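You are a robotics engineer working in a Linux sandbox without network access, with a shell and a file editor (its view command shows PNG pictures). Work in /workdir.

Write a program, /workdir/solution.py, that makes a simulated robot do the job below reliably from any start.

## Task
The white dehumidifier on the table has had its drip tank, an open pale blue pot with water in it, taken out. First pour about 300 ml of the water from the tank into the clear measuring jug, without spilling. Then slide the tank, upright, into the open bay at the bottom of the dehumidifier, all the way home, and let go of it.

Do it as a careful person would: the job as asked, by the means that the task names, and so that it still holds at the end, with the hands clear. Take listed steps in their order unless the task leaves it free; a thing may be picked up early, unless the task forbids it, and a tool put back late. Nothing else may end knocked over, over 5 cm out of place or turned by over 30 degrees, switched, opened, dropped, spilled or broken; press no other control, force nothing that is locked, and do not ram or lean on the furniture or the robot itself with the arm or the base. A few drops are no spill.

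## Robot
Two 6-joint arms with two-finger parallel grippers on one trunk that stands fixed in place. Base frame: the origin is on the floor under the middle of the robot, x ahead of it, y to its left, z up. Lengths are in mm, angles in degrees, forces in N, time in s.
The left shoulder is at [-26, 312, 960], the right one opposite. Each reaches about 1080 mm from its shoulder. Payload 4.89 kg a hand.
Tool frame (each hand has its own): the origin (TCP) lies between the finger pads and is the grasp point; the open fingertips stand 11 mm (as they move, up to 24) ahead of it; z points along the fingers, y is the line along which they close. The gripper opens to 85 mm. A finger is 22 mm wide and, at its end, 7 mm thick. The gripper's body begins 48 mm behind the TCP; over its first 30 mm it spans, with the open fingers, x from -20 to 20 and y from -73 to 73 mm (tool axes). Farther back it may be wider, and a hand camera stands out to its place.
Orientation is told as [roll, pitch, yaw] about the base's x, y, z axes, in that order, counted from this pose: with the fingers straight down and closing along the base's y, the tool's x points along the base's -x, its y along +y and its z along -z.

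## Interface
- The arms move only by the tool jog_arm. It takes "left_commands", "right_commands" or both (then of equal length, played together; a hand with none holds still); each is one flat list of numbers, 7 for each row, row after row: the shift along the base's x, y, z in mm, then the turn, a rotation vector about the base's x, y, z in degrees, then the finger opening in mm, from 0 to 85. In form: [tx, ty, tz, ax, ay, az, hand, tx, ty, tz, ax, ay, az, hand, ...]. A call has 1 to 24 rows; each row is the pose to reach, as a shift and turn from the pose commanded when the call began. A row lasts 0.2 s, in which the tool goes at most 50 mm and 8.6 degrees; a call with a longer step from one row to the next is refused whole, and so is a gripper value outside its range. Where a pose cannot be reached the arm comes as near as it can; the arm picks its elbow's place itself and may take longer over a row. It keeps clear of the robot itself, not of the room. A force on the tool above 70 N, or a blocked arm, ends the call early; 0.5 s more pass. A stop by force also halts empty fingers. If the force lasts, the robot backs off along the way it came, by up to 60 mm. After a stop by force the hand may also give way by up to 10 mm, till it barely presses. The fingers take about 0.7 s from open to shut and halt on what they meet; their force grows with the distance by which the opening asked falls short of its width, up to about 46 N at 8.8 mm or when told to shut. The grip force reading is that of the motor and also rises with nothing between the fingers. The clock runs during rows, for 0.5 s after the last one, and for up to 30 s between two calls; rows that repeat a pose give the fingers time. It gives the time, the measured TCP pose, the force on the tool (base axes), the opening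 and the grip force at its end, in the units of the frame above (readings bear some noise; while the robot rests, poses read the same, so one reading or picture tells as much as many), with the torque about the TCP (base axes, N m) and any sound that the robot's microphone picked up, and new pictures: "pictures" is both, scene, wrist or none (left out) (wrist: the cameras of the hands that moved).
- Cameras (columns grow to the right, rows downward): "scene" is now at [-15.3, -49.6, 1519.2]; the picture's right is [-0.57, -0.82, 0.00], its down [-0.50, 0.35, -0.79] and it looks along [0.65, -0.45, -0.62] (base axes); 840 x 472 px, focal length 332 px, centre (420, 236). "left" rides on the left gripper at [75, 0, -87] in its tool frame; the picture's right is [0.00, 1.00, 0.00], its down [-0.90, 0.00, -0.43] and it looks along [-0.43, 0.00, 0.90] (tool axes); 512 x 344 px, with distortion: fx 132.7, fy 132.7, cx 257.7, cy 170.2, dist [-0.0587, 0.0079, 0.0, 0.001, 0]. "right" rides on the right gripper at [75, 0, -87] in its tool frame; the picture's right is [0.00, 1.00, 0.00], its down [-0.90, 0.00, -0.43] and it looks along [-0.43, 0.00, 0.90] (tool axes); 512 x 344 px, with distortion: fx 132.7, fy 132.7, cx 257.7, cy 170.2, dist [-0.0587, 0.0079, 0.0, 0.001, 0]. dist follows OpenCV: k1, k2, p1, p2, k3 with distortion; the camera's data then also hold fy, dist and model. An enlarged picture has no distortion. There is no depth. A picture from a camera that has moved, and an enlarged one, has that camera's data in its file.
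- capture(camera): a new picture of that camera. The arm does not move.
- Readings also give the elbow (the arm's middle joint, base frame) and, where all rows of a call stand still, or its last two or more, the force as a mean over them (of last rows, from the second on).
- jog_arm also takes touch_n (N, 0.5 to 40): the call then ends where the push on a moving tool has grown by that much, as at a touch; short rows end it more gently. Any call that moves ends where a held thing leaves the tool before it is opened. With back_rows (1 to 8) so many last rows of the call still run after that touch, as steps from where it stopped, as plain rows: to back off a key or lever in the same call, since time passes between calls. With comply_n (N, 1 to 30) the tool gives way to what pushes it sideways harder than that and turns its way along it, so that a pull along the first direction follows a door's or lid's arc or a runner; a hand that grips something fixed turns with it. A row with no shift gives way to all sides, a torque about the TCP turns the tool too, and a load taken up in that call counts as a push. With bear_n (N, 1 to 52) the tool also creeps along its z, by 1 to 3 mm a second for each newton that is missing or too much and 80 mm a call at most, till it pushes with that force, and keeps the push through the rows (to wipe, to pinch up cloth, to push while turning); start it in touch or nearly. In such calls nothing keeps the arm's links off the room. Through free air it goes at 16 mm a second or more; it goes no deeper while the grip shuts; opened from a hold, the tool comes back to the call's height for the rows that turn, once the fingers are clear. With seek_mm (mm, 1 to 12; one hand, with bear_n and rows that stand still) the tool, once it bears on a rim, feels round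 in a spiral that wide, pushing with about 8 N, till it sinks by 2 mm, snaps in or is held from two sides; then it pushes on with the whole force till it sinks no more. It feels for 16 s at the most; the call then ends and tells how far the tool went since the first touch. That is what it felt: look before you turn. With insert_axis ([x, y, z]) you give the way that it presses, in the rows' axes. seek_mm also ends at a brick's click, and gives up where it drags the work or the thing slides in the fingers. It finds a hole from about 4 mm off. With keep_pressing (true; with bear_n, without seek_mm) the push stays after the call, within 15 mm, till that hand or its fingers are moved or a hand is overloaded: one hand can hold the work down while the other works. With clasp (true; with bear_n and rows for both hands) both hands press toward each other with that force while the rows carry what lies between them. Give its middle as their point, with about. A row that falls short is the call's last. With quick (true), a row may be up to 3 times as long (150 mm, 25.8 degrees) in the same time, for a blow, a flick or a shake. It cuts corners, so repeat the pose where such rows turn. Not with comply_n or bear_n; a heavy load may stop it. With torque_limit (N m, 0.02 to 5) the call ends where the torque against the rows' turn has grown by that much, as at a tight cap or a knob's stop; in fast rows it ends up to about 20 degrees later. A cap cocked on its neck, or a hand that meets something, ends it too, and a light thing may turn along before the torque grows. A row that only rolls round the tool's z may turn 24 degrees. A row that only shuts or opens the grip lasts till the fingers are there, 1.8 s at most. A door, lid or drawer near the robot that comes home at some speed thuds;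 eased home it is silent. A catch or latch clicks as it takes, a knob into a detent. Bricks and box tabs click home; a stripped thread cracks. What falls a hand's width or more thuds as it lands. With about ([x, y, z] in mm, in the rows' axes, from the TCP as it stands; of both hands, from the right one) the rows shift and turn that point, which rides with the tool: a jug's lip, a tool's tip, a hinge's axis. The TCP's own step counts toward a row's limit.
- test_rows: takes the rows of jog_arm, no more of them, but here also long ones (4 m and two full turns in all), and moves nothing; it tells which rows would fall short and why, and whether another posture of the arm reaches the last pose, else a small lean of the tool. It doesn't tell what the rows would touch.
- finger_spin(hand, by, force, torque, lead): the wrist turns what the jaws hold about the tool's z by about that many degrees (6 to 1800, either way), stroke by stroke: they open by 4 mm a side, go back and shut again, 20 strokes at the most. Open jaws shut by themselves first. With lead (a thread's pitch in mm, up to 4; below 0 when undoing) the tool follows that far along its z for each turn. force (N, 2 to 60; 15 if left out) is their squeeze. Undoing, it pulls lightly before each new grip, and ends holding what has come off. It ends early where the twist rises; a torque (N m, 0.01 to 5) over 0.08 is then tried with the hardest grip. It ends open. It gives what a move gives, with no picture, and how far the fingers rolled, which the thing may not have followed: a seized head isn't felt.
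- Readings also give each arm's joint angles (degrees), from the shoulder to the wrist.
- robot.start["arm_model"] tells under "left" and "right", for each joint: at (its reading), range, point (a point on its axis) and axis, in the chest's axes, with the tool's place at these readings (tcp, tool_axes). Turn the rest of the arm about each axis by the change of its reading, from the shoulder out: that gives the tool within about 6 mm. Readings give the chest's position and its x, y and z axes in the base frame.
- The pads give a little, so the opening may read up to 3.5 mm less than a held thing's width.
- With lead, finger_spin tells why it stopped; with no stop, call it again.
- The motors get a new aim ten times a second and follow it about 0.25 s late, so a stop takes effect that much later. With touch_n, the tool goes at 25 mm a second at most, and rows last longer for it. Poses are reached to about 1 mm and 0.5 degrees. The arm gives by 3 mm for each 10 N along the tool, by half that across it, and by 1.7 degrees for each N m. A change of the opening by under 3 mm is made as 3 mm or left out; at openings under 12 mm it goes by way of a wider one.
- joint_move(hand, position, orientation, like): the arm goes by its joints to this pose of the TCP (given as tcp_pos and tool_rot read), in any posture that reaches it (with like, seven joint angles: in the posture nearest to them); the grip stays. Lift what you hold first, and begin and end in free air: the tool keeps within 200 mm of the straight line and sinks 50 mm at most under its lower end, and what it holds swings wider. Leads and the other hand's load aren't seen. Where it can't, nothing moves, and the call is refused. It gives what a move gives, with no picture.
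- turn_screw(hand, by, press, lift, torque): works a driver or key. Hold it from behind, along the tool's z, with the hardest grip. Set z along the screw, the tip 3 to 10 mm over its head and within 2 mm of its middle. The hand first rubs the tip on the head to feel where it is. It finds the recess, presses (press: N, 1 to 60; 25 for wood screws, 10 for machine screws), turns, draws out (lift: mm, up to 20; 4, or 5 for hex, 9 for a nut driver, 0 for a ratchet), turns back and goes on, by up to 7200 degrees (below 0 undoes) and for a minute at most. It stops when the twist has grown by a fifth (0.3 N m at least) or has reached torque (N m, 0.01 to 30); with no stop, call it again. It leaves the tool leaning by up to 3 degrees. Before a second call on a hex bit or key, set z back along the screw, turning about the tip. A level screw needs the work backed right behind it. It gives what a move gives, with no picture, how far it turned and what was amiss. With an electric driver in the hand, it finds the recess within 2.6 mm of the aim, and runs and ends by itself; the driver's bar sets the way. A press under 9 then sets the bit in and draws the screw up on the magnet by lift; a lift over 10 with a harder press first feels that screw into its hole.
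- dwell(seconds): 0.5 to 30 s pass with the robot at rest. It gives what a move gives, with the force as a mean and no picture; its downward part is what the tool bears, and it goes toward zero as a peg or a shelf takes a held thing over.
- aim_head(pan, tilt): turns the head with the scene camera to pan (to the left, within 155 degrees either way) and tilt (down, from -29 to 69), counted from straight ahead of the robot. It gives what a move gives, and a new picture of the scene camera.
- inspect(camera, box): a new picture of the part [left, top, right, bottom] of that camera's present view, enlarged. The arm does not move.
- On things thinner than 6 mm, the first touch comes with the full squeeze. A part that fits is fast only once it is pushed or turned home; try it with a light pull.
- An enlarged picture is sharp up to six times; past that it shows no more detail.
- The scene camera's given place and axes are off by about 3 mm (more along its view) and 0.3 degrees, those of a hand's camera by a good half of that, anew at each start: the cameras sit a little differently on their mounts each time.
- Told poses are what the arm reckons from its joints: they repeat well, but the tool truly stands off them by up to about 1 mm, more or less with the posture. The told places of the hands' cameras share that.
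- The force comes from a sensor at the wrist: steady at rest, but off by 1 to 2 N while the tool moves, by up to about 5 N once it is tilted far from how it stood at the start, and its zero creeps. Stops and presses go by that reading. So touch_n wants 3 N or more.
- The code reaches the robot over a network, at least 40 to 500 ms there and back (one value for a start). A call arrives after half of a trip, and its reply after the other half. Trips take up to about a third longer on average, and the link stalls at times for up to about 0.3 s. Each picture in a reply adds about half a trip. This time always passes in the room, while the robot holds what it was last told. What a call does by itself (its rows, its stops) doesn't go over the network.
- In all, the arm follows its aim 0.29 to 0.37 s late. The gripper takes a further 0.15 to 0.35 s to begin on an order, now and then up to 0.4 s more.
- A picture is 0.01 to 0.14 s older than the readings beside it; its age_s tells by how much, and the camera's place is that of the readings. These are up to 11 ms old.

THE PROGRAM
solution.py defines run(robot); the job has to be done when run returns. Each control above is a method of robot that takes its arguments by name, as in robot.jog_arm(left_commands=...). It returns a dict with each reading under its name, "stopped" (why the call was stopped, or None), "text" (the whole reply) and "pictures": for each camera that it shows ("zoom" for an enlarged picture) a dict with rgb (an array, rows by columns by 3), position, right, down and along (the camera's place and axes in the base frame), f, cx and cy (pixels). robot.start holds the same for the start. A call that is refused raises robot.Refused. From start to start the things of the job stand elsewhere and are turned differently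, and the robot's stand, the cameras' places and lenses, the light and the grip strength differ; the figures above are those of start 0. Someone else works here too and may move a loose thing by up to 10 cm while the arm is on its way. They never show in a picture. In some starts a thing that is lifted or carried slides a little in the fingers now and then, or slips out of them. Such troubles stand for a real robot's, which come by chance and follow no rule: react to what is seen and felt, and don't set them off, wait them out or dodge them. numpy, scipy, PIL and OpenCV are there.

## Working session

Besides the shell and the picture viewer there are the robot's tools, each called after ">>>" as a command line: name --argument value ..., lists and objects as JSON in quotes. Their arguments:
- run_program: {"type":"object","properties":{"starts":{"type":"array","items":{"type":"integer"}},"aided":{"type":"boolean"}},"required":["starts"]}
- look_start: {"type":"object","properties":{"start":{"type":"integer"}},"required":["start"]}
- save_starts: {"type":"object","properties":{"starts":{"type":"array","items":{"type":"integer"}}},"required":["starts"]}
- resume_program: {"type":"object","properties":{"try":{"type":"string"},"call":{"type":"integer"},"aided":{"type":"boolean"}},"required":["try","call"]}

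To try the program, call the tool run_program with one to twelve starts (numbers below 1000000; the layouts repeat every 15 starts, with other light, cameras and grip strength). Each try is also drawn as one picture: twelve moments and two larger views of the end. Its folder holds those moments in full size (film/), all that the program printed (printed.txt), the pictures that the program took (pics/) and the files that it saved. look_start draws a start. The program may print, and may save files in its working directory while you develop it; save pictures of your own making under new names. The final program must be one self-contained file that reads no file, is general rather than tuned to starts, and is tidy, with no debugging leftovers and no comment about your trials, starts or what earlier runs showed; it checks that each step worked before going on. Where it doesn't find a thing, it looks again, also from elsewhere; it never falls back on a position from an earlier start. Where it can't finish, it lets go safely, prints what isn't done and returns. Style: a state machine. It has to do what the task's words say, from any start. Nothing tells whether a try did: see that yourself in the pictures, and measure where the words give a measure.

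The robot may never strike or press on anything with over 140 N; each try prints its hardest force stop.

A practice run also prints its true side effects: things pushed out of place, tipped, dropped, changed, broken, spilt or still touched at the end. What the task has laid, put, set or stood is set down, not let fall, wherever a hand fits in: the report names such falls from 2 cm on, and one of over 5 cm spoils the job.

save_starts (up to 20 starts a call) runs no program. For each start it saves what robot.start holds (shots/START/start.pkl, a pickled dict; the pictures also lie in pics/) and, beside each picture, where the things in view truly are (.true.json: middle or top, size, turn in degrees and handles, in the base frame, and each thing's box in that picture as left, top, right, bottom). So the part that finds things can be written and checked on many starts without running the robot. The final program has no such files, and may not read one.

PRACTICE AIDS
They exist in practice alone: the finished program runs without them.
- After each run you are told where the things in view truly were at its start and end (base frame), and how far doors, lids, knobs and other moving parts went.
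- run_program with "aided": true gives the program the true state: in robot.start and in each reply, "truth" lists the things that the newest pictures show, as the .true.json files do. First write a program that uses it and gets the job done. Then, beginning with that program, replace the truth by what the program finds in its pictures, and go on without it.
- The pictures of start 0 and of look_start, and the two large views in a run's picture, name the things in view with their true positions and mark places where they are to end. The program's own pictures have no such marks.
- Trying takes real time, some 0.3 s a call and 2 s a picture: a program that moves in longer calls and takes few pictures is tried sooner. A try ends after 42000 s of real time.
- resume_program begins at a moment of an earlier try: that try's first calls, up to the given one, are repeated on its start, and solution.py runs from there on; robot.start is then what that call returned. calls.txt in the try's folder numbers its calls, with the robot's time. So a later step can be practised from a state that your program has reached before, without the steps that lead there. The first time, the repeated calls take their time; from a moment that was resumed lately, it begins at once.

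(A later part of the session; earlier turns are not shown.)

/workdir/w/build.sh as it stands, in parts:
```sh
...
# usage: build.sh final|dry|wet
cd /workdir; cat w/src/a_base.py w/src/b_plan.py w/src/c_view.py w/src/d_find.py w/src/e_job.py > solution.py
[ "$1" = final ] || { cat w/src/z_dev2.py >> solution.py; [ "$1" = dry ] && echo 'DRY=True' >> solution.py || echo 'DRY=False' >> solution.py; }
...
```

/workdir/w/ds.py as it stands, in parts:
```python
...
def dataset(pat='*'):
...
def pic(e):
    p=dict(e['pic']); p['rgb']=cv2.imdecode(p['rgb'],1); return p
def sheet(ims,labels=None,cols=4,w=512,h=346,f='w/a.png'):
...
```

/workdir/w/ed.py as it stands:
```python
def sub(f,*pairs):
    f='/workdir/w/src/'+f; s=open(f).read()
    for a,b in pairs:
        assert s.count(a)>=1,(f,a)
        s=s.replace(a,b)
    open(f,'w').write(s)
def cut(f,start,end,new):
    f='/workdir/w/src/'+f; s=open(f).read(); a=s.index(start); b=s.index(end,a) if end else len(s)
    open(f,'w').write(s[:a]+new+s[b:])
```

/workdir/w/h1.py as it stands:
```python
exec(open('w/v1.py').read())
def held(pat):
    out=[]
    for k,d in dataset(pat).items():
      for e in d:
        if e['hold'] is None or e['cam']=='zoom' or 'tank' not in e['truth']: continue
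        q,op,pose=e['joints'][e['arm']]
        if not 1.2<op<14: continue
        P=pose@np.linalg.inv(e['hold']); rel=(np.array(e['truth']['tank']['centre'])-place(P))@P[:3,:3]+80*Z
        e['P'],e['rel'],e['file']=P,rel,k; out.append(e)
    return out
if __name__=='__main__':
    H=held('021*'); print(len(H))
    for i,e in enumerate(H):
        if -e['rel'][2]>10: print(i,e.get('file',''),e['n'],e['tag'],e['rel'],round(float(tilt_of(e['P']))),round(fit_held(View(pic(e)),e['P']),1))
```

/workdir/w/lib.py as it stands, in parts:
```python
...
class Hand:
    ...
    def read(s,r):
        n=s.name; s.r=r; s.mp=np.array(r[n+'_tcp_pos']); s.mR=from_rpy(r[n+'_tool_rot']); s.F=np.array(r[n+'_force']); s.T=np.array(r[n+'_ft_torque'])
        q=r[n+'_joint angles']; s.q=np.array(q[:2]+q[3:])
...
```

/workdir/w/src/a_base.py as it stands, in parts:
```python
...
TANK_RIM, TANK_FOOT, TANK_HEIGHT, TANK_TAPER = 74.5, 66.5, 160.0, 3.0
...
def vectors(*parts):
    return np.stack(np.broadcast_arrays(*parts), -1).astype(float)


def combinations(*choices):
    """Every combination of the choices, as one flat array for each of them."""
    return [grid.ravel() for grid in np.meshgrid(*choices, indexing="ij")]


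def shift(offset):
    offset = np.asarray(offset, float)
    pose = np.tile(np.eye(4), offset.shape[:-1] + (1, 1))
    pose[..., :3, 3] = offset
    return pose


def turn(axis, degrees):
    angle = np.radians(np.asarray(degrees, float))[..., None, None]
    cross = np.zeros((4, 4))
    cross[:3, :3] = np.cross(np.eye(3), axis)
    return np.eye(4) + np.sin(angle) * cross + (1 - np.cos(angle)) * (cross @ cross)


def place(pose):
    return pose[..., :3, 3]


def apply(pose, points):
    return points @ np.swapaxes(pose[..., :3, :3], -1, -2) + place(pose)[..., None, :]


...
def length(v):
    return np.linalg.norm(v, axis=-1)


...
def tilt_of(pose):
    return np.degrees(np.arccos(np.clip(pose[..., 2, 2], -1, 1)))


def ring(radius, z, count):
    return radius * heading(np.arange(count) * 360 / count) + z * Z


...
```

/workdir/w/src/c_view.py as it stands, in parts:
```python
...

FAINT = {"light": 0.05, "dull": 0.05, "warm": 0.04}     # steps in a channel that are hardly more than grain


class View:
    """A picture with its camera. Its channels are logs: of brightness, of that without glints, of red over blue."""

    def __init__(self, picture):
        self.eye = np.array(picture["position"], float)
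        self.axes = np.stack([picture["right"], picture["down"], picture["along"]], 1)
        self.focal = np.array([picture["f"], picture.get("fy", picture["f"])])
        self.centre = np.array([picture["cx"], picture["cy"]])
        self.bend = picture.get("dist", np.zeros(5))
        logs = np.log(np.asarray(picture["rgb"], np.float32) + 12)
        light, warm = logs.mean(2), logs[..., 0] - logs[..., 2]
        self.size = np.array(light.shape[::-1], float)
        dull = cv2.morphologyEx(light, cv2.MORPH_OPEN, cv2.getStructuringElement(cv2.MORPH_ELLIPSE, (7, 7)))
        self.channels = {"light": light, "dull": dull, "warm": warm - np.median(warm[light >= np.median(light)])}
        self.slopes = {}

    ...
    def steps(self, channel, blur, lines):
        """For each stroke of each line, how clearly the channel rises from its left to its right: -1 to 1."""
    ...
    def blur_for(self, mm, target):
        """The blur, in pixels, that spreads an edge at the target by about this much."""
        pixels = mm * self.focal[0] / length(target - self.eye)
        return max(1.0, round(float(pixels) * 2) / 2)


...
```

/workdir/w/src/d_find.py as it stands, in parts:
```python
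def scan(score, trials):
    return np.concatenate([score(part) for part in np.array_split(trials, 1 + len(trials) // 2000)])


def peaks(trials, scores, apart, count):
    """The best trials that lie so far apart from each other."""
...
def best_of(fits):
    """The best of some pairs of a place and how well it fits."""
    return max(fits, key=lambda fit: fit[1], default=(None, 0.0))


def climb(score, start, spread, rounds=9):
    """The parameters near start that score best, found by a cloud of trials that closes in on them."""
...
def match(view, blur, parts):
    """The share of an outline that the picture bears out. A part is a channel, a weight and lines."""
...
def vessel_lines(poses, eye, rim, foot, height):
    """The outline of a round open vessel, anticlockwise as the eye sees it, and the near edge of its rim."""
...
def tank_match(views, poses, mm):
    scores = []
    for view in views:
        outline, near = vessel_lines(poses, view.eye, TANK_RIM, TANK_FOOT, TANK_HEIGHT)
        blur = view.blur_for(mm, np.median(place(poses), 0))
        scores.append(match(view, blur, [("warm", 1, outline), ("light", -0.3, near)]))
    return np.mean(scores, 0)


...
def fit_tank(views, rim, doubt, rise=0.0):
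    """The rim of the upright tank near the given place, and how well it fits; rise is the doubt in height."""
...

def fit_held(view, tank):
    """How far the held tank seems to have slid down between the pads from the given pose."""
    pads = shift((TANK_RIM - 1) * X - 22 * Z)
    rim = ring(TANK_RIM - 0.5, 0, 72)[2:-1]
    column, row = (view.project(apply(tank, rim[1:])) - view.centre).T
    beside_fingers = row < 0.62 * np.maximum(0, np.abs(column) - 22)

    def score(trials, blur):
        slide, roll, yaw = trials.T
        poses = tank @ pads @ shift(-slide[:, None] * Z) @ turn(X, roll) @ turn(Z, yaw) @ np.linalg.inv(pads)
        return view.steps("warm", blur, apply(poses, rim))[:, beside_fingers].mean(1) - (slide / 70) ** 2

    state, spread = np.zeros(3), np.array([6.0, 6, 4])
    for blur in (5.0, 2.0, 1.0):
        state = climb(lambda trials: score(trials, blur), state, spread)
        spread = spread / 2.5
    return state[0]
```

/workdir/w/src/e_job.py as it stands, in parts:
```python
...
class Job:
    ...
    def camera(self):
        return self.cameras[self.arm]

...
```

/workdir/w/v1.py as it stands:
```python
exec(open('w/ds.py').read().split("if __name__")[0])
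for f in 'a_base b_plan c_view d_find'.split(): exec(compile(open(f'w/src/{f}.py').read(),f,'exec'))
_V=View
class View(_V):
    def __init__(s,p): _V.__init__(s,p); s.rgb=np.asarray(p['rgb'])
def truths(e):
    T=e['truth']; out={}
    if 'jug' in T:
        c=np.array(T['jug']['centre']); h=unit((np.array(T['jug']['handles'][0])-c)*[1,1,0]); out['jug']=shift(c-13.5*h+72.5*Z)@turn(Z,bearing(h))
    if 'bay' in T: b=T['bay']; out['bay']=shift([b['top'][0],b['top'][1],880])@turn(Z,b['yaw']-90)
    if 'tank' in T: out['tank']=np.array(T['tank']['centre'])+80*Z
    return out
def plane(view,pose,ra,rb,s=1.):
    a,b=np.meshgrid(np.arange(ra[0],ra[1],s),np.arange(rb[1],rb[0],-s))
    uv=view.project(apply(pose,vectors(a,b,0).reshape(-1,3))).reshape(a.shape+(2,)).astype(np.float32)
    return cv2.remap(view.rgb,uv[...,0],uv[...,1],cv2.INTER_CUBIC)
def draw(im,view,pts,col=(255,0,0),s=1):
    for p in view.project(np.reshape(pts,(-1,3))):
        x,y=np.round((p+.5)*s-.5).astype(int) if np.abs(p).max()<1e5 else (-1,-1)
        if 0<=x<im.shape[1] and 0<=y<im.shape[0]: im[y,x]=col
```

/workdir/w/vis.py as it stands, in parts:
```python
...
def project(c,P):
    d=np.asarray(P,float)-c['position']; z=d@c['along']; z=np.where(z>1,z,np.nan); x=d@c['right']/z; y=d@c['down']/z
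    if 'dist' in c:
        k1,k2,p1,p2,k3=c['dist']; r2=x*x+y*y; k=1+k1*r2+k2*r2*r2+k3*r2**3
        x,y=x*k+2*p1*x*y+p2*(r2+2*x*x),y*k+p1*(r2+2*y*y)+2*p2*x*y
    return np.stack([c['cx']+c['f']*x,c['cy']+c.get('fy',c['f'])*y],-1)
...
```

View /workdir/w/a.png

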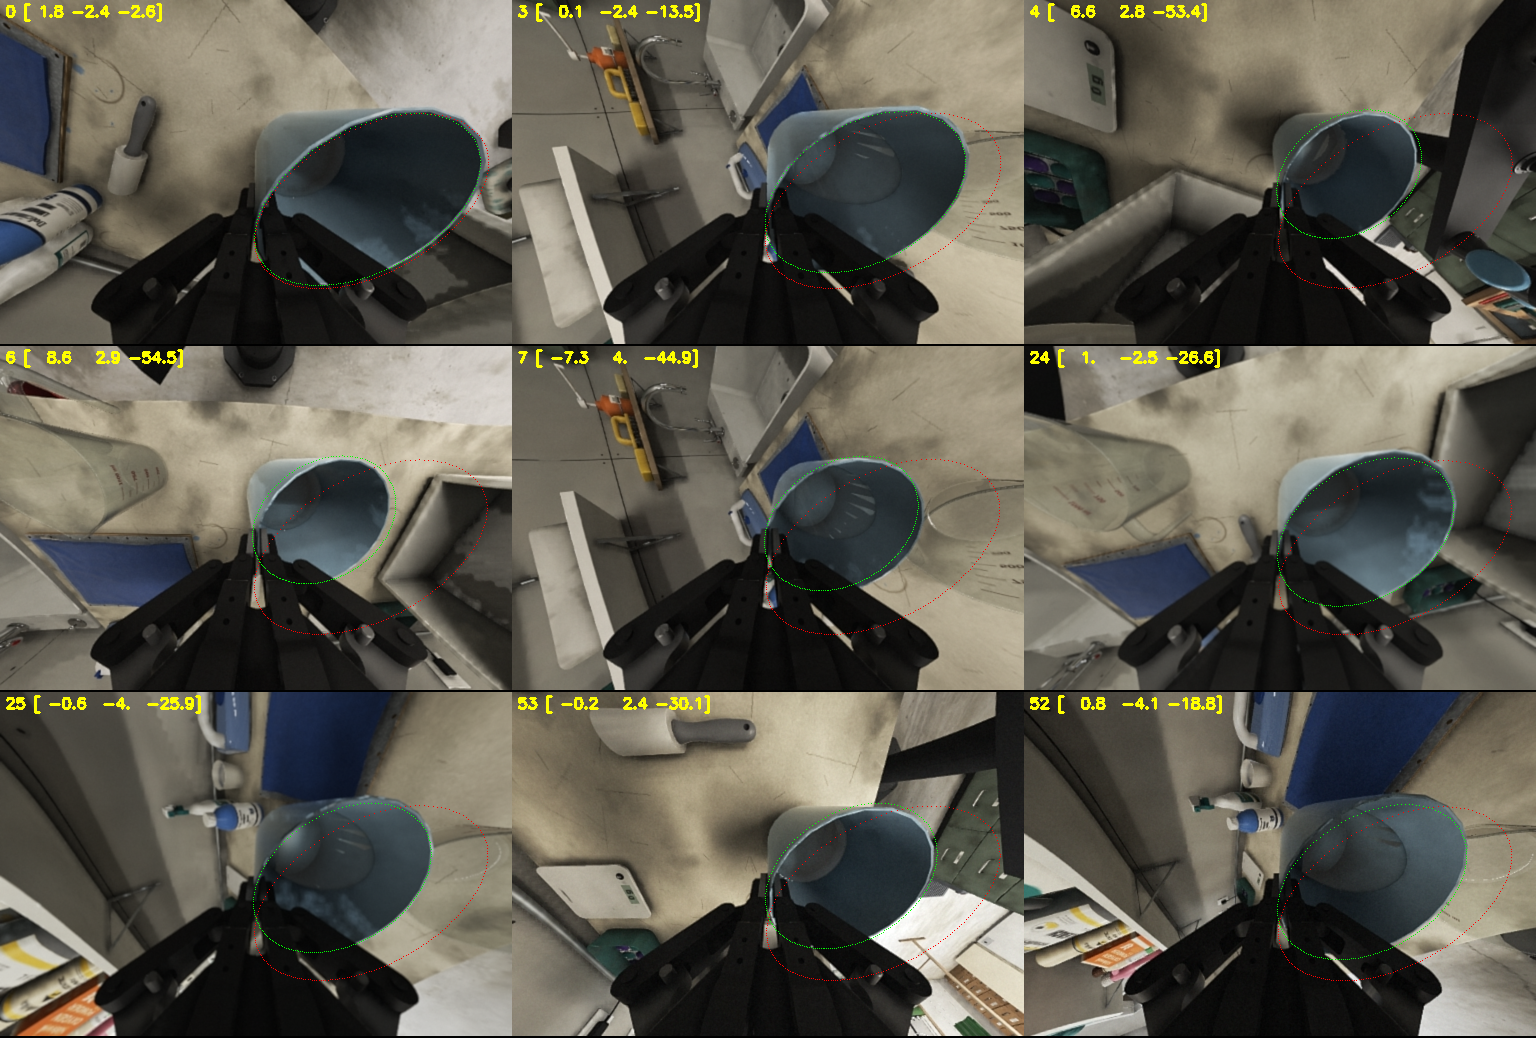

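```bash
cd /workdir; cat > w/t.py <<'EOF'
exec(open('w/ed.py').read())
cut('d_find.py','def fit_held',None,'''def fit_held(view, tank):
    """How far the held tank seems to have slid down between the pads from the given pose, and how well that fits."""
    pads = shift((TANK_RIM - 1) * X - 30 * Z)

    def score(trials, blur):
        slide, roll, yaw = trials.T
        poses = tank @ pads @ turn(X, roll) @ turn(Z, yaw) @ shift(-slide[:, None] * Z) @ np.linalg.inv(pads)
        outline = vessel_lines(poses, view.eye, TANK_RIM, TANK_FOOT, TANK_HEIGHT)[0]
        found = 0.0
        for channel, lines in (("warm", outline), ("light", apply(poses, ring(TANK_RIM - 2.5, 0, 48)))):
            column, row = np.moveaxis(view.project(lines[:, 1:]) - view.centre, -1, 0)
            beside_fingers = row < 0.62 * np.maximum(0, np.abs(column) - 22)
            found = found + np.average(view.steps(channel, blur, lines), 1, beside_fingers + 1e-6) / 2
        return found

    def refine(state):
        state = climb(lambda trials: score(trials, 1.0), state, [1.5, 2.5, 2], rounds=6)
        return state[0], score(state[None], 1.0)[0]

    trials = vectors(*combinations(np.arange(-12, 65, 2.0), np.arange(-16, 17, 4.0), np.arange(-9, 10, 3.0)))
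    return best_of(map(refine, peaks(trials, scan(lambda part: score(part, 2.0), trials), 8, 4)))
''')
EOF
python3 w/t.py; cat > w/h2.py <<'EOF'
exec(open('w/h1.py').read().split("if __name__")[0])
for pat in sys.argv[1:]:
    H=held(pat); E=[];t0=time.time()
    for i,e in enumerate(H):
        s,q=fit_held(View(pic(e)),e['P']); E.append((s+e['rel'][2],q))
        if abs(E[-1][0])>6 or q<.35: print(i,e['file'],e['n'],e['tag'],e['rel'],round(float(tilt_of(e['P']))),round(s,1),round(q,2))
    E=np.array(E); print(pat,len(H),np.percentile(E[:,0],[0,5,50,95,100]),100*np.percentile(E[:,1],[0,5,50,95,100]),(time.time()-t0)/len(H))
EOF
python3 w/h2.py '021*' '020*' '019*'
```

```text
7 021_6 124 pour [ -7.3   4.  -44.9] 52 37.8 0.43
41 021_120 150 measure [ 1.3 -0.6  0.1] 0 60.9 0.33
48 021_121 45 pour [ 1.8 -4.2 -9.8] 50 11.2 0.34
52 021_121 121 pour [  0.8  -4.1 -18.8] 50 19.9 0.34
77 021_124 187 pick [ 1.3 -4.2 -1.2] 0 60.8 0.35
78 021_124 191 pick [ 1.  -3.9 -1.1] 0 59.1 0.34
79 021_124 198 measure [ 0.7 -4.4 -1.7] 0 66.8 0.32
128 021_132 34 pick [1.2 2.5 0.4] 0 48.3 0.32
021* 143 [-7.2 -1.3  1.1  5.4 65. ] [31.9 39.9 56.6 72.2 77.6] 0.13825590126997941
0 020_120 34 pick [  6.7   3.4 -47.9] 0 54.3 0.47
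9 020_121 95 pour [ 1.  15.5 -3.9] 58 11.3 0.44
11 020_121 117 pour [ 0.7 18.2 -6.3] 59 13.1 0.46
12 020_122 34 pick [ 1.5 -0.2 -1.3] 0 7.9 0.61
13 020_122 46 measure [ 0.7 -0.3 -1.3] 0 7.3 0.68
14 020_122 50 pour [ 1.4  0.1 -0.6] 51 7.4 0.52
16 020_122 73 pour [ 1.7  1.2 -1.3] 57 7.7 0.48
18 020_122 95 pour [ 0.6  2.1 -1. ] 61 7.6 0.48
19 020_122 113 measure [ 1.7  1.9 -1.1] 0 7.3 0.62
20 020_122 116 enter_bay [ 1.1  2.  -1.4] 0 7.7 0.46
60 020_126 94 pour [-0.7 18.2  0.2] 62 6.6 0.49
61 020_126 112 measure [-0.2 18.   0.1] 0 6.7 0.61
62 020_126 116 pour [-0.  18.1  0.3] 63 7.3 0.49
63 020_126 134 measure [-0.2 20.9 -1.3] 0 10.0 0.59
64 020_126 138 pour [ 0.4 20.8 -0.7] 63 9.9 0.5
65 020_126 157 measure [ 0.  20.6 -3.7] 0 12.2 0.63
66 020_126 160 enter_bay [  0.4  21.6 -10.8] 0 18.8 0.55
78 020_127 135 measure [ 1.2  8.9 -8.7] 0 15.0 0.48
85 020_128 68 measure [-1.5  3.3  4.2] 0 8.3 0.4
87 020_128 92 measure [-2.1  2.9  4.5] 0 8.0 0.39
89 020_128 115 measure [-2.3  3.2  4.9] 0 6.0 0.38
109 020_133 34 pick [ 1.7 -3.8  3.2] 0 3.1 0.54
110 020_133 46 measure [ 0.8 -3.5  3.2] 0 3.1 0.63
114 020_133 93 measure [-2.5  1.4  9.4] 0 15.6 0.4
119 020_133 142 enter_bay [-2.3  3.   8.9] 0 14.8 0.33
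020* 120 [-4.5 -3.3  1.8  8.7 25.1] [33.4 39.8 51.5 66.9 71.9] 0.13975453972816468
3 019_4 57 measure [0.6 0.1 2.2] 1 7.7 0.39
26 019_104 37 measure [-0.1  2.   0.4] 0 15.9 0.46
019* 63 [-4.9 -2.3  0.9  4.7 16.4] [39.3 41.  52.5 68.1 72.8] 0.14192342001294334
```

```bash
cd /workdir; cat > w/t.py <<'EOF'
exec(open('w/h1.py').read().split("if __name__")[0])
H=held('021*'); ims=[];L=[]
for i in [41,77,79,128]:
    e=H[i]; v=View(pic(e)); im=v.rgb.copy()
    draw(im,v,apply(e['P'],ring(74.5,e['rel'][2],200)),(0,255,0))
    draw(im,v,apply(e['P'],ring(74.5,-60,200)),(255,0,0))
    ims+=[im,np.clip(128+200*v.channels['warm'],0,255).astype(np.uint8)]; L+=[f"{i} {e['rel']}",'']
sheet(ims,L,cols=4)
EOF
python3 w/t.py
```

```text
(no output)
```

View /workdir/w/a.png

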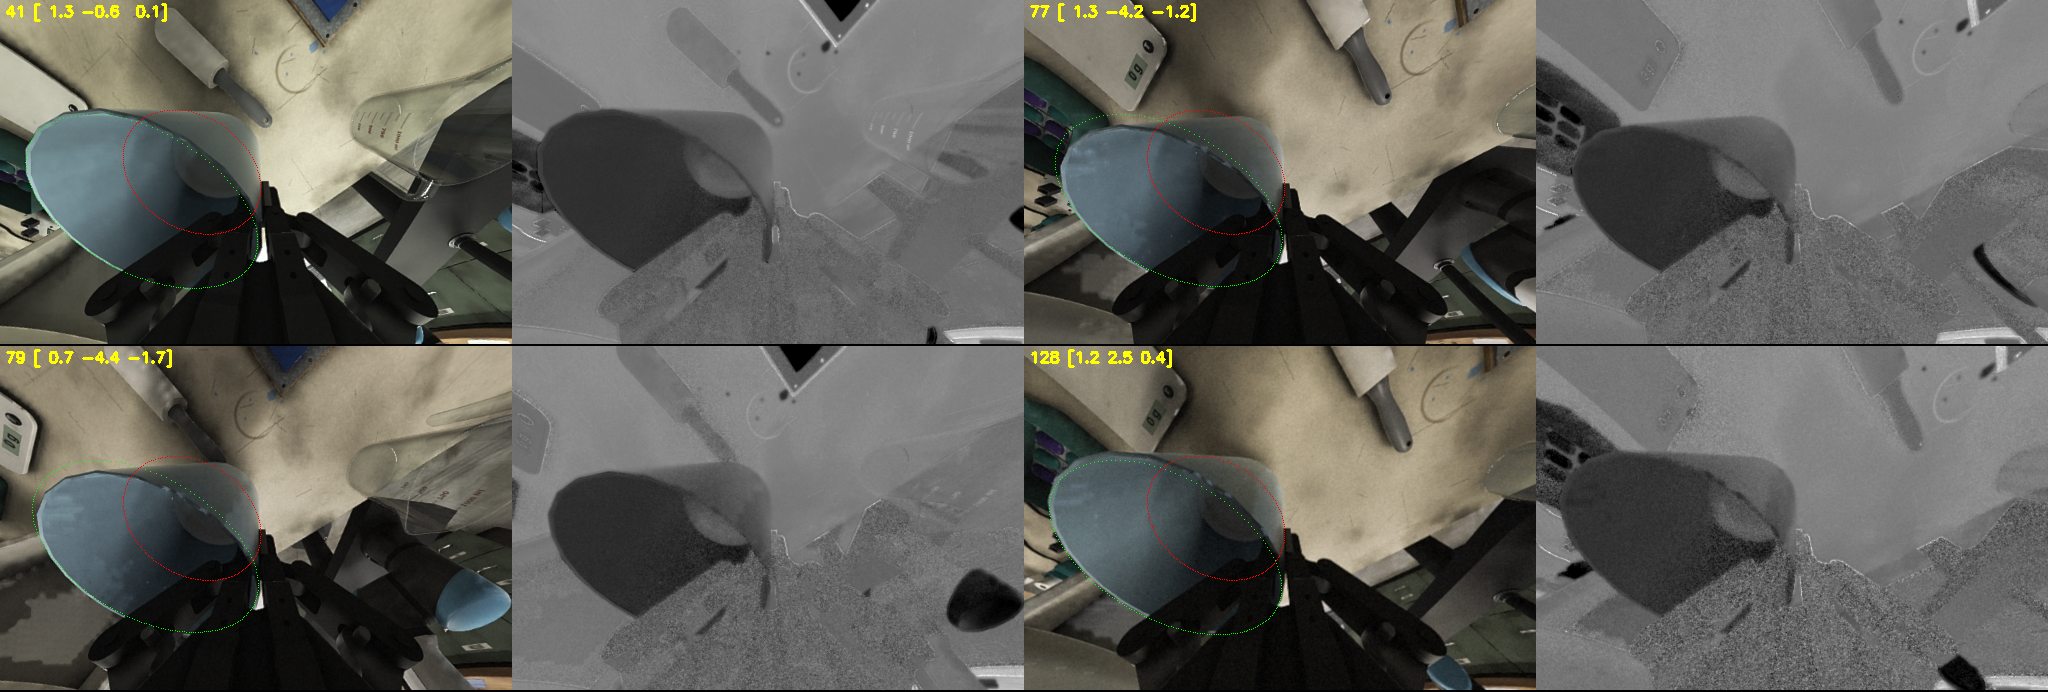

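```bash
cd /workdir; cat > w/t.py <<'EOF'
exec(open('w/ed.py').read())
cut('d_find.py','def fit_held',None,'''def fit_held(view, tank):
    """How far the held tank seems to have slid down between the pads from the given pose, and how well that fits."""
    pads = shift((TANK_RIM - 1) * X - 30 * Z)

    def score(trials, blur):
        slide, roll, yaw = trials.T
        poses = tank @ pads @ turn(X, roll) @ turn(Z, yaw) @ shift(-slide[:, None] * Z) @ np.linalg.inv(pads)
        outline = vessel_lines(poses, view.eye, TANK_RIM, TANK_FOOT, TANK_HEIGHT)[0]
        pixels = view.project(outline) - view.centre
        beside_fingers = pixels[:, 1:, 1] < 0.62 * np.maximum(0, np.abs(pixels[:, 1:, 0]) - 22)
        strokes = length(np.diff(pixels, axis=1)) * beside_fingers + 1e-6
        return np.average(view.steps("warm", blur, outline), 1, strokes)

    def refine(state):
        state = climb(lambda trials: score(trials, 1.0), state, [1.5, 2.5, 2], rounds=6)
        return state[0], score(state[None], 1.5)[0]

    trials = vectors(*combinations(np.arange(-12, 65, 2.0), np.arange(-16, 17, 4.0), np.arange(-9, 10, 3.0)))
    return best_of(map(refine, peaks(trials, scan(lambda part: score(part, 2.0), trials), 8, 4)))
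''')
EOF
python3 w/t.py; sed -i 's/q<.35/q<.45/' w/h2.py; python3 w/h2.py '021*' '020*' '019*'
```

```text
5 021_6 111 pick [  7.3   2.1 -53.7] 0 60.0 0.56
6 021_6 119 measure [  8.6   2.9 -54.5] 0 60.8 0.67
7 021_6 124 pour [ -7.3   4.  -44.9] 52 38.3 0.49
48 021_121 45 pour [ 1.8 -4.2 -9.8] 50 11.1 0.4
52 021_121 121 pour [  0.8  -4.1 -18.8] 50 19.9 0.38
021* 143 [-6.6 -1.9  1.1  4.7  6.2] [38.1 50.7 66.2 75.5 82.4] 0.099380034666795
0 020_120 34 pick [  6.7   3.4 -47.9] 0 54.1 0.81
1 020_120 45 measure [  6.8   2.8 -48.2] 0 54.8 0.8
4 020_121 45 measure [ 1.4 -1.7  3.4] 0 -0.5 0.41
6 020_121 68 measure [1.  5.2 2.5] 0 -0.4 0.42
8 020_121 91 measure [ 0.5 12.1 -1.2] 0 5.2 0.41
10 020_121 113 measure [ 0.9 17.4 -6.7] 0 11.9 0.39
13 020_122 46 measure [ 0.7 -0.3 -1.3] 0 7.7 0.79
14 020_122 50 pour [ 1.4  0.1 -0.6] 51 7.1 0.77
16 020_122 73 pour [ 1.7  1.2 -1.3] 57 7.6 0.75
18 020_122 95 pour [ 0.6  2.1 -1. ] 61 7.4 0.75
19 020_122 113 measure [ 1.7  1.9 -1.1] 0 7.7 0.79
20 020_122 116 enter_bay [ 1.1  2.  -1.4] 0 7.8 0.71
29 020_124 46 measure [0.9 9.9 0.3] 0 -0.7 0.41
31 020_124 69 measure [ 0.4 10.9  0.5] 0 -1.2 0.39
33 020_124 92 measure [ 0.4 10.7  0.5] 0 -1.4 0.41
35 020_124 115 measure [ 0.6 10.9  1.1] 0 5.1 0.38
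37 020_124 137 measure [ 0.3 11.   1. ] 0 -2.2 0.4
39 020_124 160 measure [ 0.2 11.4  1.2] 0 -1.4 0.4
60 020_126 94 pour [-0.7 18.2  0.2] 62 5.9 0.73
61 020_126 112 measure [-0.2 18.   0.1] 0 6.8 0.7
62 020_126 116 pour [-0.  18.1  0.3] 63 5.8 0.73
63 020_126 134 measure [-0.2 20.9 -1.3] 0 10.3 0.75
64 020_126 138 pour [ 0.4 20.8 -0.7] 63 8.6 0.73
65 020_126 157 measure [ 0.  20.6 -3.7] 0 12.5 0.73
66 020_126 160 enter_bay [  0.4  21.6 -10.8] 0 19.4 0.7
83 020_128 45 measure [ 1.5 -2.  -1.5] 0 5.3 0.36
85 020_128 68 measure [-1.5  3.3  4.2] 0 9.9 0.4
87 020_128 92 measure [-2.1  2.9  4.5] 0 12.5 0.43
89 020_128 115 measure [-2.3  3.2  4.9] 0 8.2 0.42
92 020_129 45 measure [ 2.9 -3.1  0.7] 0 44.9 0.31
94 020_129 68 measure [0.9 0.1 3.6] 1 -12.6 0.37
96 020_129 90 measure [0.2 0.6 3.8] 0 -10.0 0.39
110 020_133 46 measure [ 0.8 -3.5  3.2] 0 3.3 0.75
020* 120 [-9.  -3.3  2.2  8.6 45.6] [31.2 38.8 72.  79.5 82. ] 0.10131795008977254
1 019_4 37 measure [ 3.6 -4.4 -1. ] 0 6.4 0.45
3 019_4 57 measure [0.6 0.1 2.2] 1 10.6 0.37
11 019_101 36 measure [ 1.3  1.4 -1. ] 0 -0.0 0.43
13 019_101 62 measure [ 1.7  1.7 -1.2] 0 -0.4 0.42
37 019_106 76 measure [ 1.  -1.7  1. ] 0 -1.5 0.44
39 019_106 96 measure [ 0.8 -1.7  0.6] 0 -2.1 0.44
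019* 63 [-2.  -1.6  1.1  4.1 12.8] [37.1 44.  70.  80.  80.8] 0.10127802500649104
```

```bash
cd /workdir; cat > w/t.py <<'EOF'
exec(open('w/ed.py').read())
sub('d_find.py',('return np.average(view.steps("warm", blur, outline), 1, strokes)','''steps = 0.7 * view.steps("warm", blur, outline) + 0.3 * np.abs(view.steps("light", blur, outline))
        return np.average(steps, 1, strokes)'''))
EOF
python3 w/t.py; sed -i 's/q<.45/q<.42/; s/>6 or/>7 or/' w/h2.py; python3 w/h2.py '021*' '020*' '019*'; cat > w/t.py <<'EOF'
exec(open('w/h1.py').read().split("if __name__")[0])
H=held('020*'); ims=[];L=[]
for i in [4,29,83,92]:
    e=H[i]; v=View(pic(e)); im=v.rgb.copy()
    draw(im,v,apply(e['P'],ring(74.5,e['rel'][2],200)),(0,255,0))
    ims+=[im,np.clip(128+200*v.channels['warm'],0,255).astype(np.uint8)]; L+=[f"{i} {e['rel']}",'']
sheet(ims,L,cols=4)
EOF
python3 w/t.py
```

```text
021* 143 [-6.  -1.7  1.3  4.3  6.8] [43.9 49.1 62.4 70.  73.3] 0.13756579619187576
10 020_121 113 measure [ 0.9 17.4 -6.7] 0 13.2 0.4
20 020_122 116 enter_bay [ 1.1  2.  -1.4] 0 8.7 0.65
31 020_124 69 measure [ 0.4 10.9  0.5] 0 0.2 0.4
33 020_124 92 measure [ 0.4 10.7  0.5] 0 0.1 0.41
35 020_124 115 measure [ 0.6 10.9  1.1] 0 0.2 0.4
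37 020_124 137 measure [ 0.3 11.   1. ] 0 -1.8 0.39
39 020_124 160 measure [ 0.2 11.4  1.2] 0 -0.2 0.4
61 020_126 112 measure [-0.2 18.   0.1] 0 7.1 0.63
63 020_126 134 measure [-0.2 20.9 -1.3] 0 10.6 0.66
64 020_126 138 pour [ 0.4 20.8 -0.7] 63 8.7 0.65
65 020_126 157 measure [ 0.  20.6 -3.7] 0 12.7 0.66
66 020_126 160 enter_bay [  0.4  21.6 -10.8] 0 19.8 0.67
83 020_128 45 measure [ 1.5 -2.  -1.5] 0 6.8 0.39
85 020_128 68 measure [-1.5  3.3  4.2] 0 10.0 0.36
87 020_128 92 measure [-2.1  2.9  4.5] 0 -6.5 0.35
89 020_128 115 measure [-2.3  3.2  4.9] 0 7.8 0.39
92 020_129 45 measure [ 2.9 -3.1  0.7] 0 -3.5 0.4
94 020_129 68 measure [0.9 0.1 3.6] 1 -8.9 0.37
96 020_129 90 measure [0.2 0.6 3.8] 0 -9.7 0.4
020* 120 [-5.9 -3.   1.9  7.4 14.2] [35.2 39.6 65.9 74.  81.4] 0.13904055953025818
3 019_4 57 measure [0.6 0.1 2.2] 1 0.3 0.4
019* 63 [-2.1 -1.3  0.9  4.2  5.3] [39.8 49.2 66.  74.  76. ] 0.1416212831224714
```

View /workdir/w/a.png

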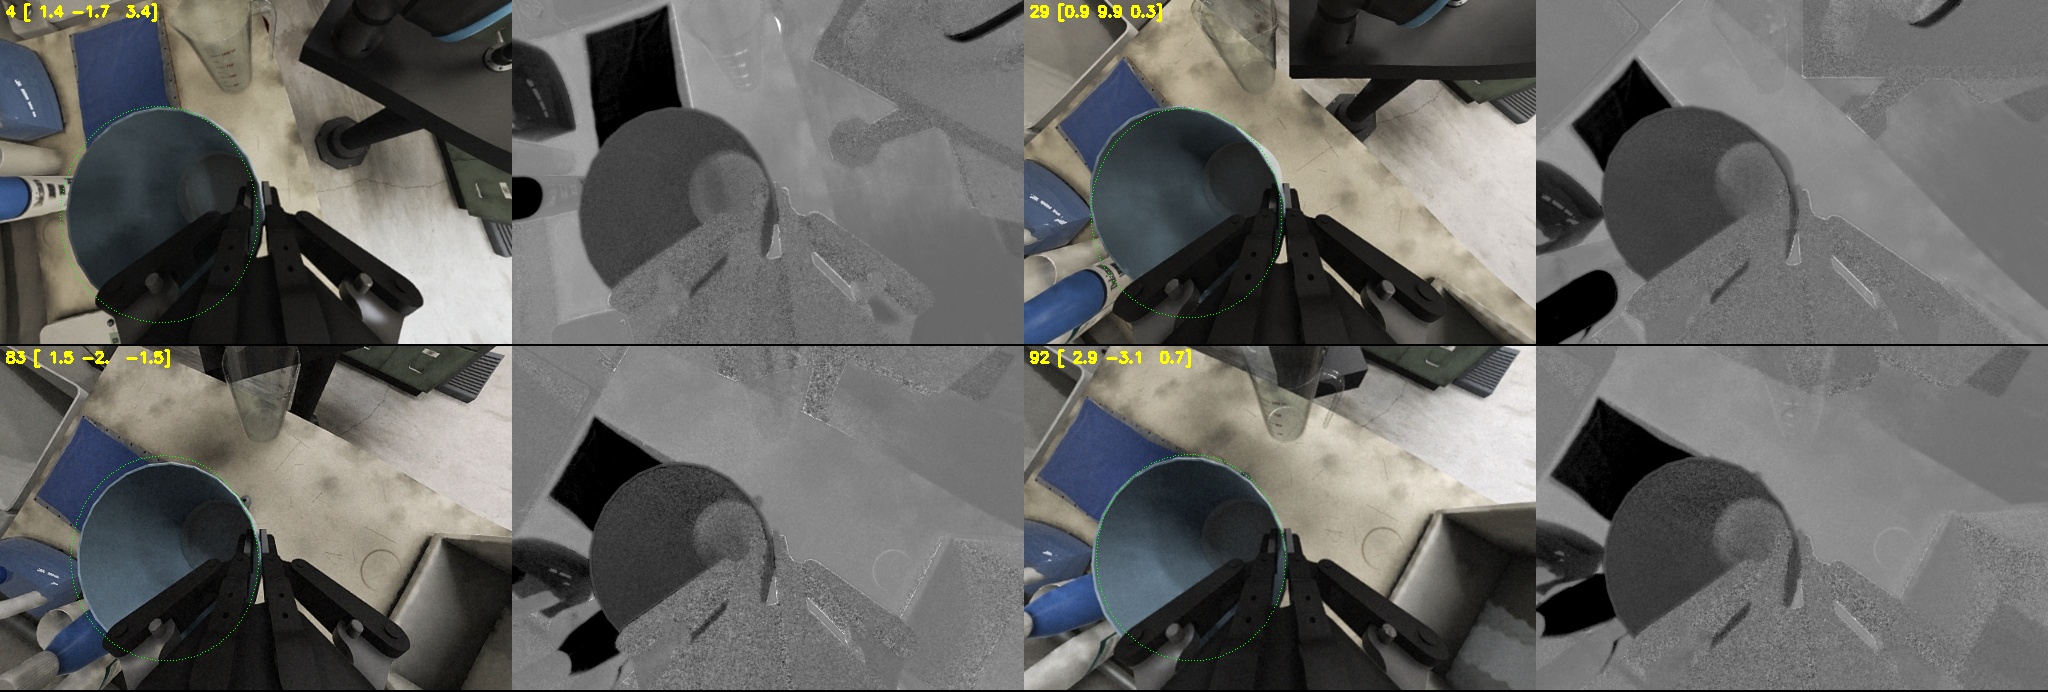

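```bash
cd /workdir; cat > w/t.py <<'EOF'
exec(open('w/ed.py').read())
sub('d_find.py',('steps = 0.7 * view.steps("warm", blur, outline)','steps = 0.7 * view.steps("unlike", blur, outline)'))
sub('c_view.py',('''        self.channels = {"light": light, "dull": dull, "warm": warm - np.median(warm[light >= np.median(light)])}
''','''        warm -= np.median(warm[light >= np.median(light)])
        self.channels = {"light": light, "dull": dull, "warm": warm, "unlike": np.abs(warm - TANK_WARMTH)}
'''),('''FAINT = {"light": 0.05, "dull": 0.05, "warm": 0.04}     # steps in a channel that are hardly more than grain
''','''# A picture's channels, all in logs, each with the step in it that is hardly more than grain.
FAINT = {"light": 0.05,     # brightness
         "dull": 0.05,      # brightness without glints
         "warm": 0.04,      # red over blue
         "unlike": 0.04}    # how far that lies from the tank's pale blue
TANK_WARMTH = -0.4
'''),('''"""A picture with its camera. Its channels are logs: of brightness, of that without glints, of red over blue."""''','''"""A picture with its camera."""'''))
EOF
python3 w/t.py; python3 w/h2.py '021*' '020*' '019*'
```

```text
021* 143 [-6.  -1.6  1.3  4.1  6.6] [48.8 54.6 63.2 71.5 73.4] 0.1396986237772695
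61 020_126 112 measure [-0.2 18.   0.1] 0 7.1 0.65
63 020_126 134 measure [-0.2 20.9 -1.3] 0 10.5 0.66
64 020_126 138 pour [ 0.4 20.8 -0.7] 63 8.7 0.65
65 020_126 157 measure [ 0.  20.6 -3.7] 0 12.7 0.66
66 020_126 160 enter_bay [  0.4  21.6 -10.8] 0 19.8 0.67
020* 120 [-4.2 -3.4  1.8  6.6  9.2] [46.4 54.1 66.7 74.2 81.4] 0.14013219078381856
019* 63 [-2.7 -1.3  0.6  4.2  4.5] [56.9 59.2 66.8 74.3 77.1] 0.14226319676353819
```

```bash
cd /workdir; cat > w/h3.py <<'EOF'
exec(open('w/v1.py').read())
CH='warm'
def tank_match(views, poses, mm):
    scores = []
    for view in views:
        outline, near = vessel_lines(poses, view.eye, TANK_RIM, TANK_FOOT, TANK_HEIGHT)
        blur = view.blur_for(mm, np.median(place(poses), 0))
        scores.append(match(view, blur, [(CH, 1, outline), ("light", -0.3, near)]))
    return np.mean(scores, 0)
D=dataset('02[01]*')
for tag in 'pick','find_tank':
  es=[(k,e) for k,d in D.items() for e in d if e['tag']==tag and e['hold'] is None]
  for CH,rise in (('warm',0),('unlike',0),('unlike',4)):
    E=[]
    for k,e in es:
        t=truths(e)['tank']; r0=e['room'][0].copy()
        if tag=='find_tank': r0[:2]=t[:2]+3; r0[2]=t[2]+e['room'][2][2,3]-880
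        r,q=fit_tank([View(pic(e))],r0,8,rise); E.append([*(r-t),100*q])
    E=np.array(E); print(tag,len(es),CH,rise,'xy',np.percentile(length(E[:,:2]),[50,90,100]),'z',np.percentile(E[:,2],[0,10,50,90,100]),'q',np.percentile(E[:,3],[0,10,50,90]))
EOF
python3 w/h3.py
```

```text
pick 60 warm 0 xy [  2.    3.9 167.5] z [-9.5 -1.9 -0.2  1.9  2.8] q [ 8.3 58.7 68.5 75. ]
pick 60 unlike 0 xy [  2.    4.  128.3] z [-9.5 -1.9 -0.2  1.9  2.8] q [28.9 59.  68.6 75.2]
pick 60 unlike 4 xy [  1.9   3.5 130.3] z [-11.2  -3.8  -0.7   1.8   2.8] q [30.  63.8 72.2 77.3]
find_tank 93 warm 0 xy [ 3.1  5.8 31.1] z [-6.2 -1.8  0.2  1.9  2.8] q [16.6 35.8 68.7 71.7]
find_tank 93 unlike 0 xy [3.1 6.8 8.9] z [-6.2 -1.8  0.2  1.9  2.8] q [37.9 56.7 69.  71.9]
find_tank 93 unlike 4 xy [ 3.3  5.7 12.1] z [-15.5  -6.   -0.9   2.3   7. ] q [41.1 64.  69.8 72.5]
```

```bash
cd /workdir; cat > w/h4.py <<'EOF'
exec(open('w/h3.py').read().split('for tag in')[0])
for tag in 'pick','find_tank':
  es=[(k,e) for k,d in D.items() for e in d if e['tag']==tag and e['hold'] is None]
  for k,e in es:
    t=truths(e)['tank']; r0=e['room'][0].copy(); o=[]
    if tag=='find_tank': r0[:2]=t[:2]+3; r0[2]=t[2]+e['room'][2][2,3]-880
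    for CH in 'warm','unlike':
        r,q=fit_tank([View(pic(e))],r0,8); o+=[r-t,round(q,2)]
    if length(o[2])>6.5 or min(o[1],o[3])<.5: print(tag,k,e['n'],e['cam'],t[2],*o,e['truth']['tank']['tilt'])
EOF
python3 w/h4.py; grep -h find_bay runs/021_*/log.txt | grep err
```

```text
pick 021_6 155 zoom 1051.0 [-12.2   5.9  -9.5] 0.15 [-5.3  4.1 -9.5] 0.42 10
pick 021_6 165 zoom 1051.0 [ -51.  -159.5   -9.5] 0.08 [  24.7 -125.9   -9.5] 0.29 10
find_tank 020_126 173 right 1040.0 [-0.5  3.5 -5.5] 0.69 [-0.7  3.5 -5.5] 0.7 0
find_tank 020_126 198 zoom 1070.0 [ 2.9  5.  -5.5] 0.52 [ 2.9  5.  -5.5] 0.52 0
find_tank 020_126 204 zoom 1070.0 [ 3.2  6.9 -5.5] 0.48 [ 3.2  6.9 -5.5] 0.48 0
find_tank 021_6 143 right 1051.0 [-9.5 10.3  1.5] 0.17 [-5.   6.2  1.5] 0.74 10
find_tank 021_6 145 right 1051.0 [ 8.4 29.9  1.5] 0.19 [-3.6  6.1  1.5] 0.47 10
find_tank 021_6 147 right 1051.0 [-5.2  1.3  1.5] 0.31 [-5.2  5.1  1.5] 0.7 10
find_tank 021_6 149 right 1051.0 [-9.4  4.8  1.5] 0.29 [-5.5  5.7  1.5] 0.64 10
find_tank 021_6 157 right 1051.0 [-1.3 -2.6  1.5] 0.24 [-6.  -3.2  1.5] 0.38 10
find_tank 021_6 159 right 1051.0 [-7.8  1.9  1.5] 0.33 [-6.6  1.7  1.5] 0.55 10
find_tank 021_6 167 right 1051.0 [-5.5 -4.1  1.5] 0.26 [-4.5 -7.6  1.5] 0.46 10
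find_tank 021_6 169 right 1051.0 [-2.7 -3.   1.5] 0.28 [-3.7 -3.6  1.5] 0.45 10
find_tank 021_6 171 right 1051.0 [-2.2 -4.2  1.5] 0.25 [-5.2 -4.7  1.5] 0.43 10
find_tank 021_6 173 right 1051.0 [-4.4 -3.7  1.5] 0.26 [-5.3 -4.3  1.5] 0.44 10
find_tank 021_126 231 right 1040.0 [ 4.2 -1.6 -6.2] 0.68 [ 4.1 -1.  -6.2] 0.68 0
find_tank 021_133 113 zoom 1070.0 [ 7.1 -0.2 -3. ] 0.54 [ 7.1 -0.2 -3. ] 0.56 0
c11 t18 find_bay fc.63 err [4.5 1.3 0.3] 0.3
c76 t185 find_bay fc.63 err [4.8 1.9 0.2] 0.1
c135 t326 find_bay fc.61 err [5.3 1.4 0.6] 0.2
c11 t18 find_bay fc.59 err [4.5 0.2 1.9] 0.5
c87 t200 find_bay fc.6 err [4.2 0.5 2.2] 0.5
c117 t280 find_bay fc.61 err [ 2.3 -2.8  2.4] 0.6
c11 t17 find_bay fc.66 err [ 2.7 -4.6  0.1] 0.2
c60 t140 find_bay fc.68 err [ 3.1 -4.4 -1.4] 0.2
c120 t279 find_bay fc.66 err [ 2.9 -4.2 -0.1] 0.1
c178 t418 find_bay fc.68 err [ 3.3 -3.2 -2. ] 0.2
c11 t18 find_bay fc.73 err [ 0.9 -0.8 -1.6] 0.1
c62 t134 find_bay fc.71 err [ 0.8 -0.6 -0.4] 0.1
c87 t177 find_bay fc.71 err [ 0.7 -0.9 -0.5] 0.1
c137 t293 find_bay fc.68 err [ 1.2 -1.5 -0.7] 0.3
c169 t352 find_bay fc.72 err [ 0.7 -0.3 -1.6] -0.1
c228 t490 find_bay fc.71 err [ 0.7 -0.8 -1.6] 0.2
c287 t630 find_bay fc.7 err [-0.1 -0.4 -0.3] 0.1
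c11 t16 find_bay fc.64 err [ 3.5 -0.6  1.3] 0.3
c52 t108 find_bay fc.65 err [ 3.1 -1.1  1.1] 0.3
c111 t244 find_bay fc.65 err [ 2.  -0.5  1.3] -0.0
c124 t262 find_bay fc.67 err [ 2.5 -1.4  1.2] 0.2
c168 t354 find_bay fc.67 err [ 2.2 -1.1  1.2] 0.3
c229 t493 find_bay fc.67 err [ 2.2 -1.3  1.3] 0.3
c11 t20 find_bay fc.6 err [-1.1  1.5  1.2] 0.2
c39 t79 find_bay fc.61 err [-0.   1.6  1.4] 0.2
c98 t231 find_bay fc.61 err [-2.9  2.7  0.4] -0.4
c150 t366 find_bay fc.61 err [-2.  -2.   0.5] 0.5
c210 t517 find_bay fc.61 err [-0.4  1.5  1.3] 0.3
c229 t556 find_bay fc.5 err [ 4.4 -3.6 -6.2] 0.9
c248 t597 find_bay fc.54 err [-0.5  3.5 -1.1] -0.5
c11 t17 find_bay fc.61 err [ 0.5 -0.8 -1.3] 0.4
c80 t182 find_bay fc.6 err [ 0.6 -1.5 -0.6] 0.5
c139 t311 find_bay fc.62 err [ 1.2 -1.9 -0.8] 0.5
c158 t342 find_bay fc.59 err [ 0.1  0.8 -1.3] 0.0
c11 t20 find_bay fc.66 err [ 6.3 -0.2 -0.8] -0.3
c87 t226 find_bay fc.64 err [ 5.4 -0.4 -0.5] -0.2
c11 t19 find_bay fc.63 err [5.1 1.3 1.6] 0.1
c87 t222 find_bay fc.62 err [5.3 1.4 1.4] 0.1
c11 t20 find_bay fc.58 err [ 3.7 -0.2 -0.5] 0.2
c87 t248 find_bay fc.61 err [ 3.4  0.4 -0.8] 0.3
c11 t22 find_bay fc.58 err [-1.9  8.  -1.5] -1.2
c87 t220 find_bay fc.56 err [-0.5  6.9 -3. ] -0.9
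c11 t17 find_bay fc.61 err [ 0.4 -0.6  2.2] -0.1
c36 t59 find_bay fc.61 err [ 2.2 -1.8  2.8] 0.4
c88 t178 find_bay fc.64 err [ 0.3 -1.5  1.5] -0.1
c135 t283 find_bay fc.71 err [ 1.8 -2.4  1.5] 0.6
```

```bash
cd /workdir; cat > w/t.py <<'EOF'
exec(open('w/ed.py').read())
sub('d_find.py',('[("warm", 1, outline), ("light", -0.3, near)]','[("unlike", 1, outline), ("light", -0.3, near)]'))
EOF
python3 w/t.py; grep -v '^~~' runs/021_start124/printed.txt | cut -c1-150 | head -60; grep -n -B6 -A3 "caught" runs/021_start12[67]/printed.txt | cut -c1-170
```

```text
c19 t31 find_tank pt.72 at [251.7  69.3 160. ] err [2.5 0.9 1.3]
c34 t60 pick ft.75 fh-0.02 fh.86 w438 p0 lag0.0 lean-0
The jug has been moved.
c41 t81 measure sj.23/.17 fh1.45 w438 p0 lag0.0
c48 t102 put_down at [252.4  68.6 160. ] err [-0.  -1.2  1.3]
c60 t121 find_tank pt.71 at [252.4  68.6 160. ] err [0.9 0.2 1.1]
c75 t148 pick ft.73 fh-0.26 fh.53 w417 p0 lag0.0 lean-0
c82 t168 measure sj.27/.19 fh2.1 w417 p0 lag0.0
c92 t201 pour fh7.13 tilt76.1
c100 t219 measure sj.32/.18 fh15.89 w417 p0 lag0.0
measure: the tank has slid in the fingers
c107 t240 put_down at [256.   70.7 160. ] err [-3.1 -3.3  1.1]
c119 t257 find_tank pt.71 at [256.   70.7 160. ] err [0.7 1.2 1.3]
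c119 t257 pick w417 p0 lag0.0
pick: found no way to take the tank
c120 t258 put_down at [256.   70.7 160. ] err [0.7 1.2 1.3]
c132 t278 find_tank pt.76 at [256.   70.7 160. ] err [0.3 0.6 1.2]
c147 t304 pick ft.75 fh.18 fh.84 w422 p0 lag0.0 lean-0
The jug has been moved.
c154 t325 measure sj.24/.17 fh8.73 w422 p0 lag0.0
c164 t349 put_down at [260.2  72.1 160. ] err [-3.1 -2.9  1.2]
c176 t367 find_tank pt.72 at [260.2  72.1 160. ] err [0.6 1.1 1.2]
c191 t393 pick ft.71 fh.35 fh.54 w415 p0 lag0.0 lean-0
c198 t412 measure sj.27/.22 fh.35 w415 p0 lag0.0
c208 t445 pour fh.45 tilt76.2
c215 t464 measure sj.29/.21 w115 p300 lag0.0
c225 t488 put_down at [260.9  68.6 160. ] err [0.8 3.7 1.2]
c231 t496 find_tank pt.71 at [260.9  68.6 160. ] err [0.5 1.2 1.3]
c242 t517 pick ft.75 fh2.05 w115 p300 lag0.0 lean28
c252 t543 enter_bay fh3.28 at [ 62.2  12.7 190. ] err [  3.9 -13.4   1.3]
c258 t560 find_tank pt.68 at [-14.1  -1.4 190. ] err [ 1.9 -0.4  1.3]
The jug holds about 300 ml.
The tank is home in the bay.
runs/021_start126/printed.txt-59-c250 t602 find_tank pt.65 at [229.8 -74.2 160. ] err [ 2.1  3.9 -1.1]
runs/021_start126/printed.txt-60-~~ c258 pick t=621.6 [0.1 2.  1. ] tilt 0 0 op 40.0
runs/021_start126/printed.txt-61-c261 t626 pick ft.75 fh.48 w143 p300 lag0.0 lean28
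runs/021_start126/printed.txt-62-~~ c263 enter_bay t=639.2 [-0.8  8.1 -2.2] tilt 5 0 op 6.4
runs/021_start126/printed.txt-63-~~ c272 enter_bay t=659.5 [-2.4  7.9  1.7] tilt 0 0 op 39.2
runs/021_start126/printed.txt-64-c273 t661 enter_bay fh8.32 at [ 61.5  13.4 190. ] err [  2.9 -11.6  -1.1]
runs/021_start126/printed.txt:65:enter_bay: the hand caught on something as it drew off the tank
runs/021_start126/printed.txt-66-c274 t662 put_down at [ 61.5  13.4 190. ] err [  2.9 -11.6  -1.1]
runs/021_start126/printed.txt-67-The tank is not home yet.
runs/021_start126/printed.txt-68-c276 t666 find_tank pt.72 at [ 66.5  11.3 190. ] err [ 0.9 -4.3 -1.1]
--
runs/021_start127/printed.txt-33-c160 t346 find_tank pt.67 at [265.9 117.4 160. ] err [ 0.5  1.2 -1.3]
runs/021_start127/printed.txt-34-~~ c168 pick t=361.6 [-0.8 -2.4  1.1] tilt 0 0 op 40.0
runs/021_start127/printed.txt-35-~~ c170 pick t=366.0 [ 2.6 -5.4  0.2] tilt 2 1 op 7.2
runs/021_start127/printed.txt-36-c171 t366 pick ft.75 fh3.19 w220 p300 lag0.0 lean28
runs/021_start127/printed.txt-37-~~ c180 enter_bay t=397.6 [ -0.2 -10.1   0.9] tilt 0 1 op 39.2
runs/021_start127/printed.txt-38-c181 t399 enter_bay fh4.89 at [ 69.3  -5.7 190. ] err [-5.7  7.2 -1.3]
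runs/021_start127/printed.txt:39:enter_bay: the hand caught on something as it drew off the tank
runs/021_start127/printed.txt-40-c182 t400 put_down at [ 69.3  -5.7 190. ] err [-5.7  7.2 -1.3]
runs/021_start127/printed.txt-41-The tank is not home yet.
runs/021_start127/printed.txt-42-c184 t404 find_tank pt.66 at [ 69.3  -5.7 190. ] err [ 3.5 -1.8 -1.3]
```

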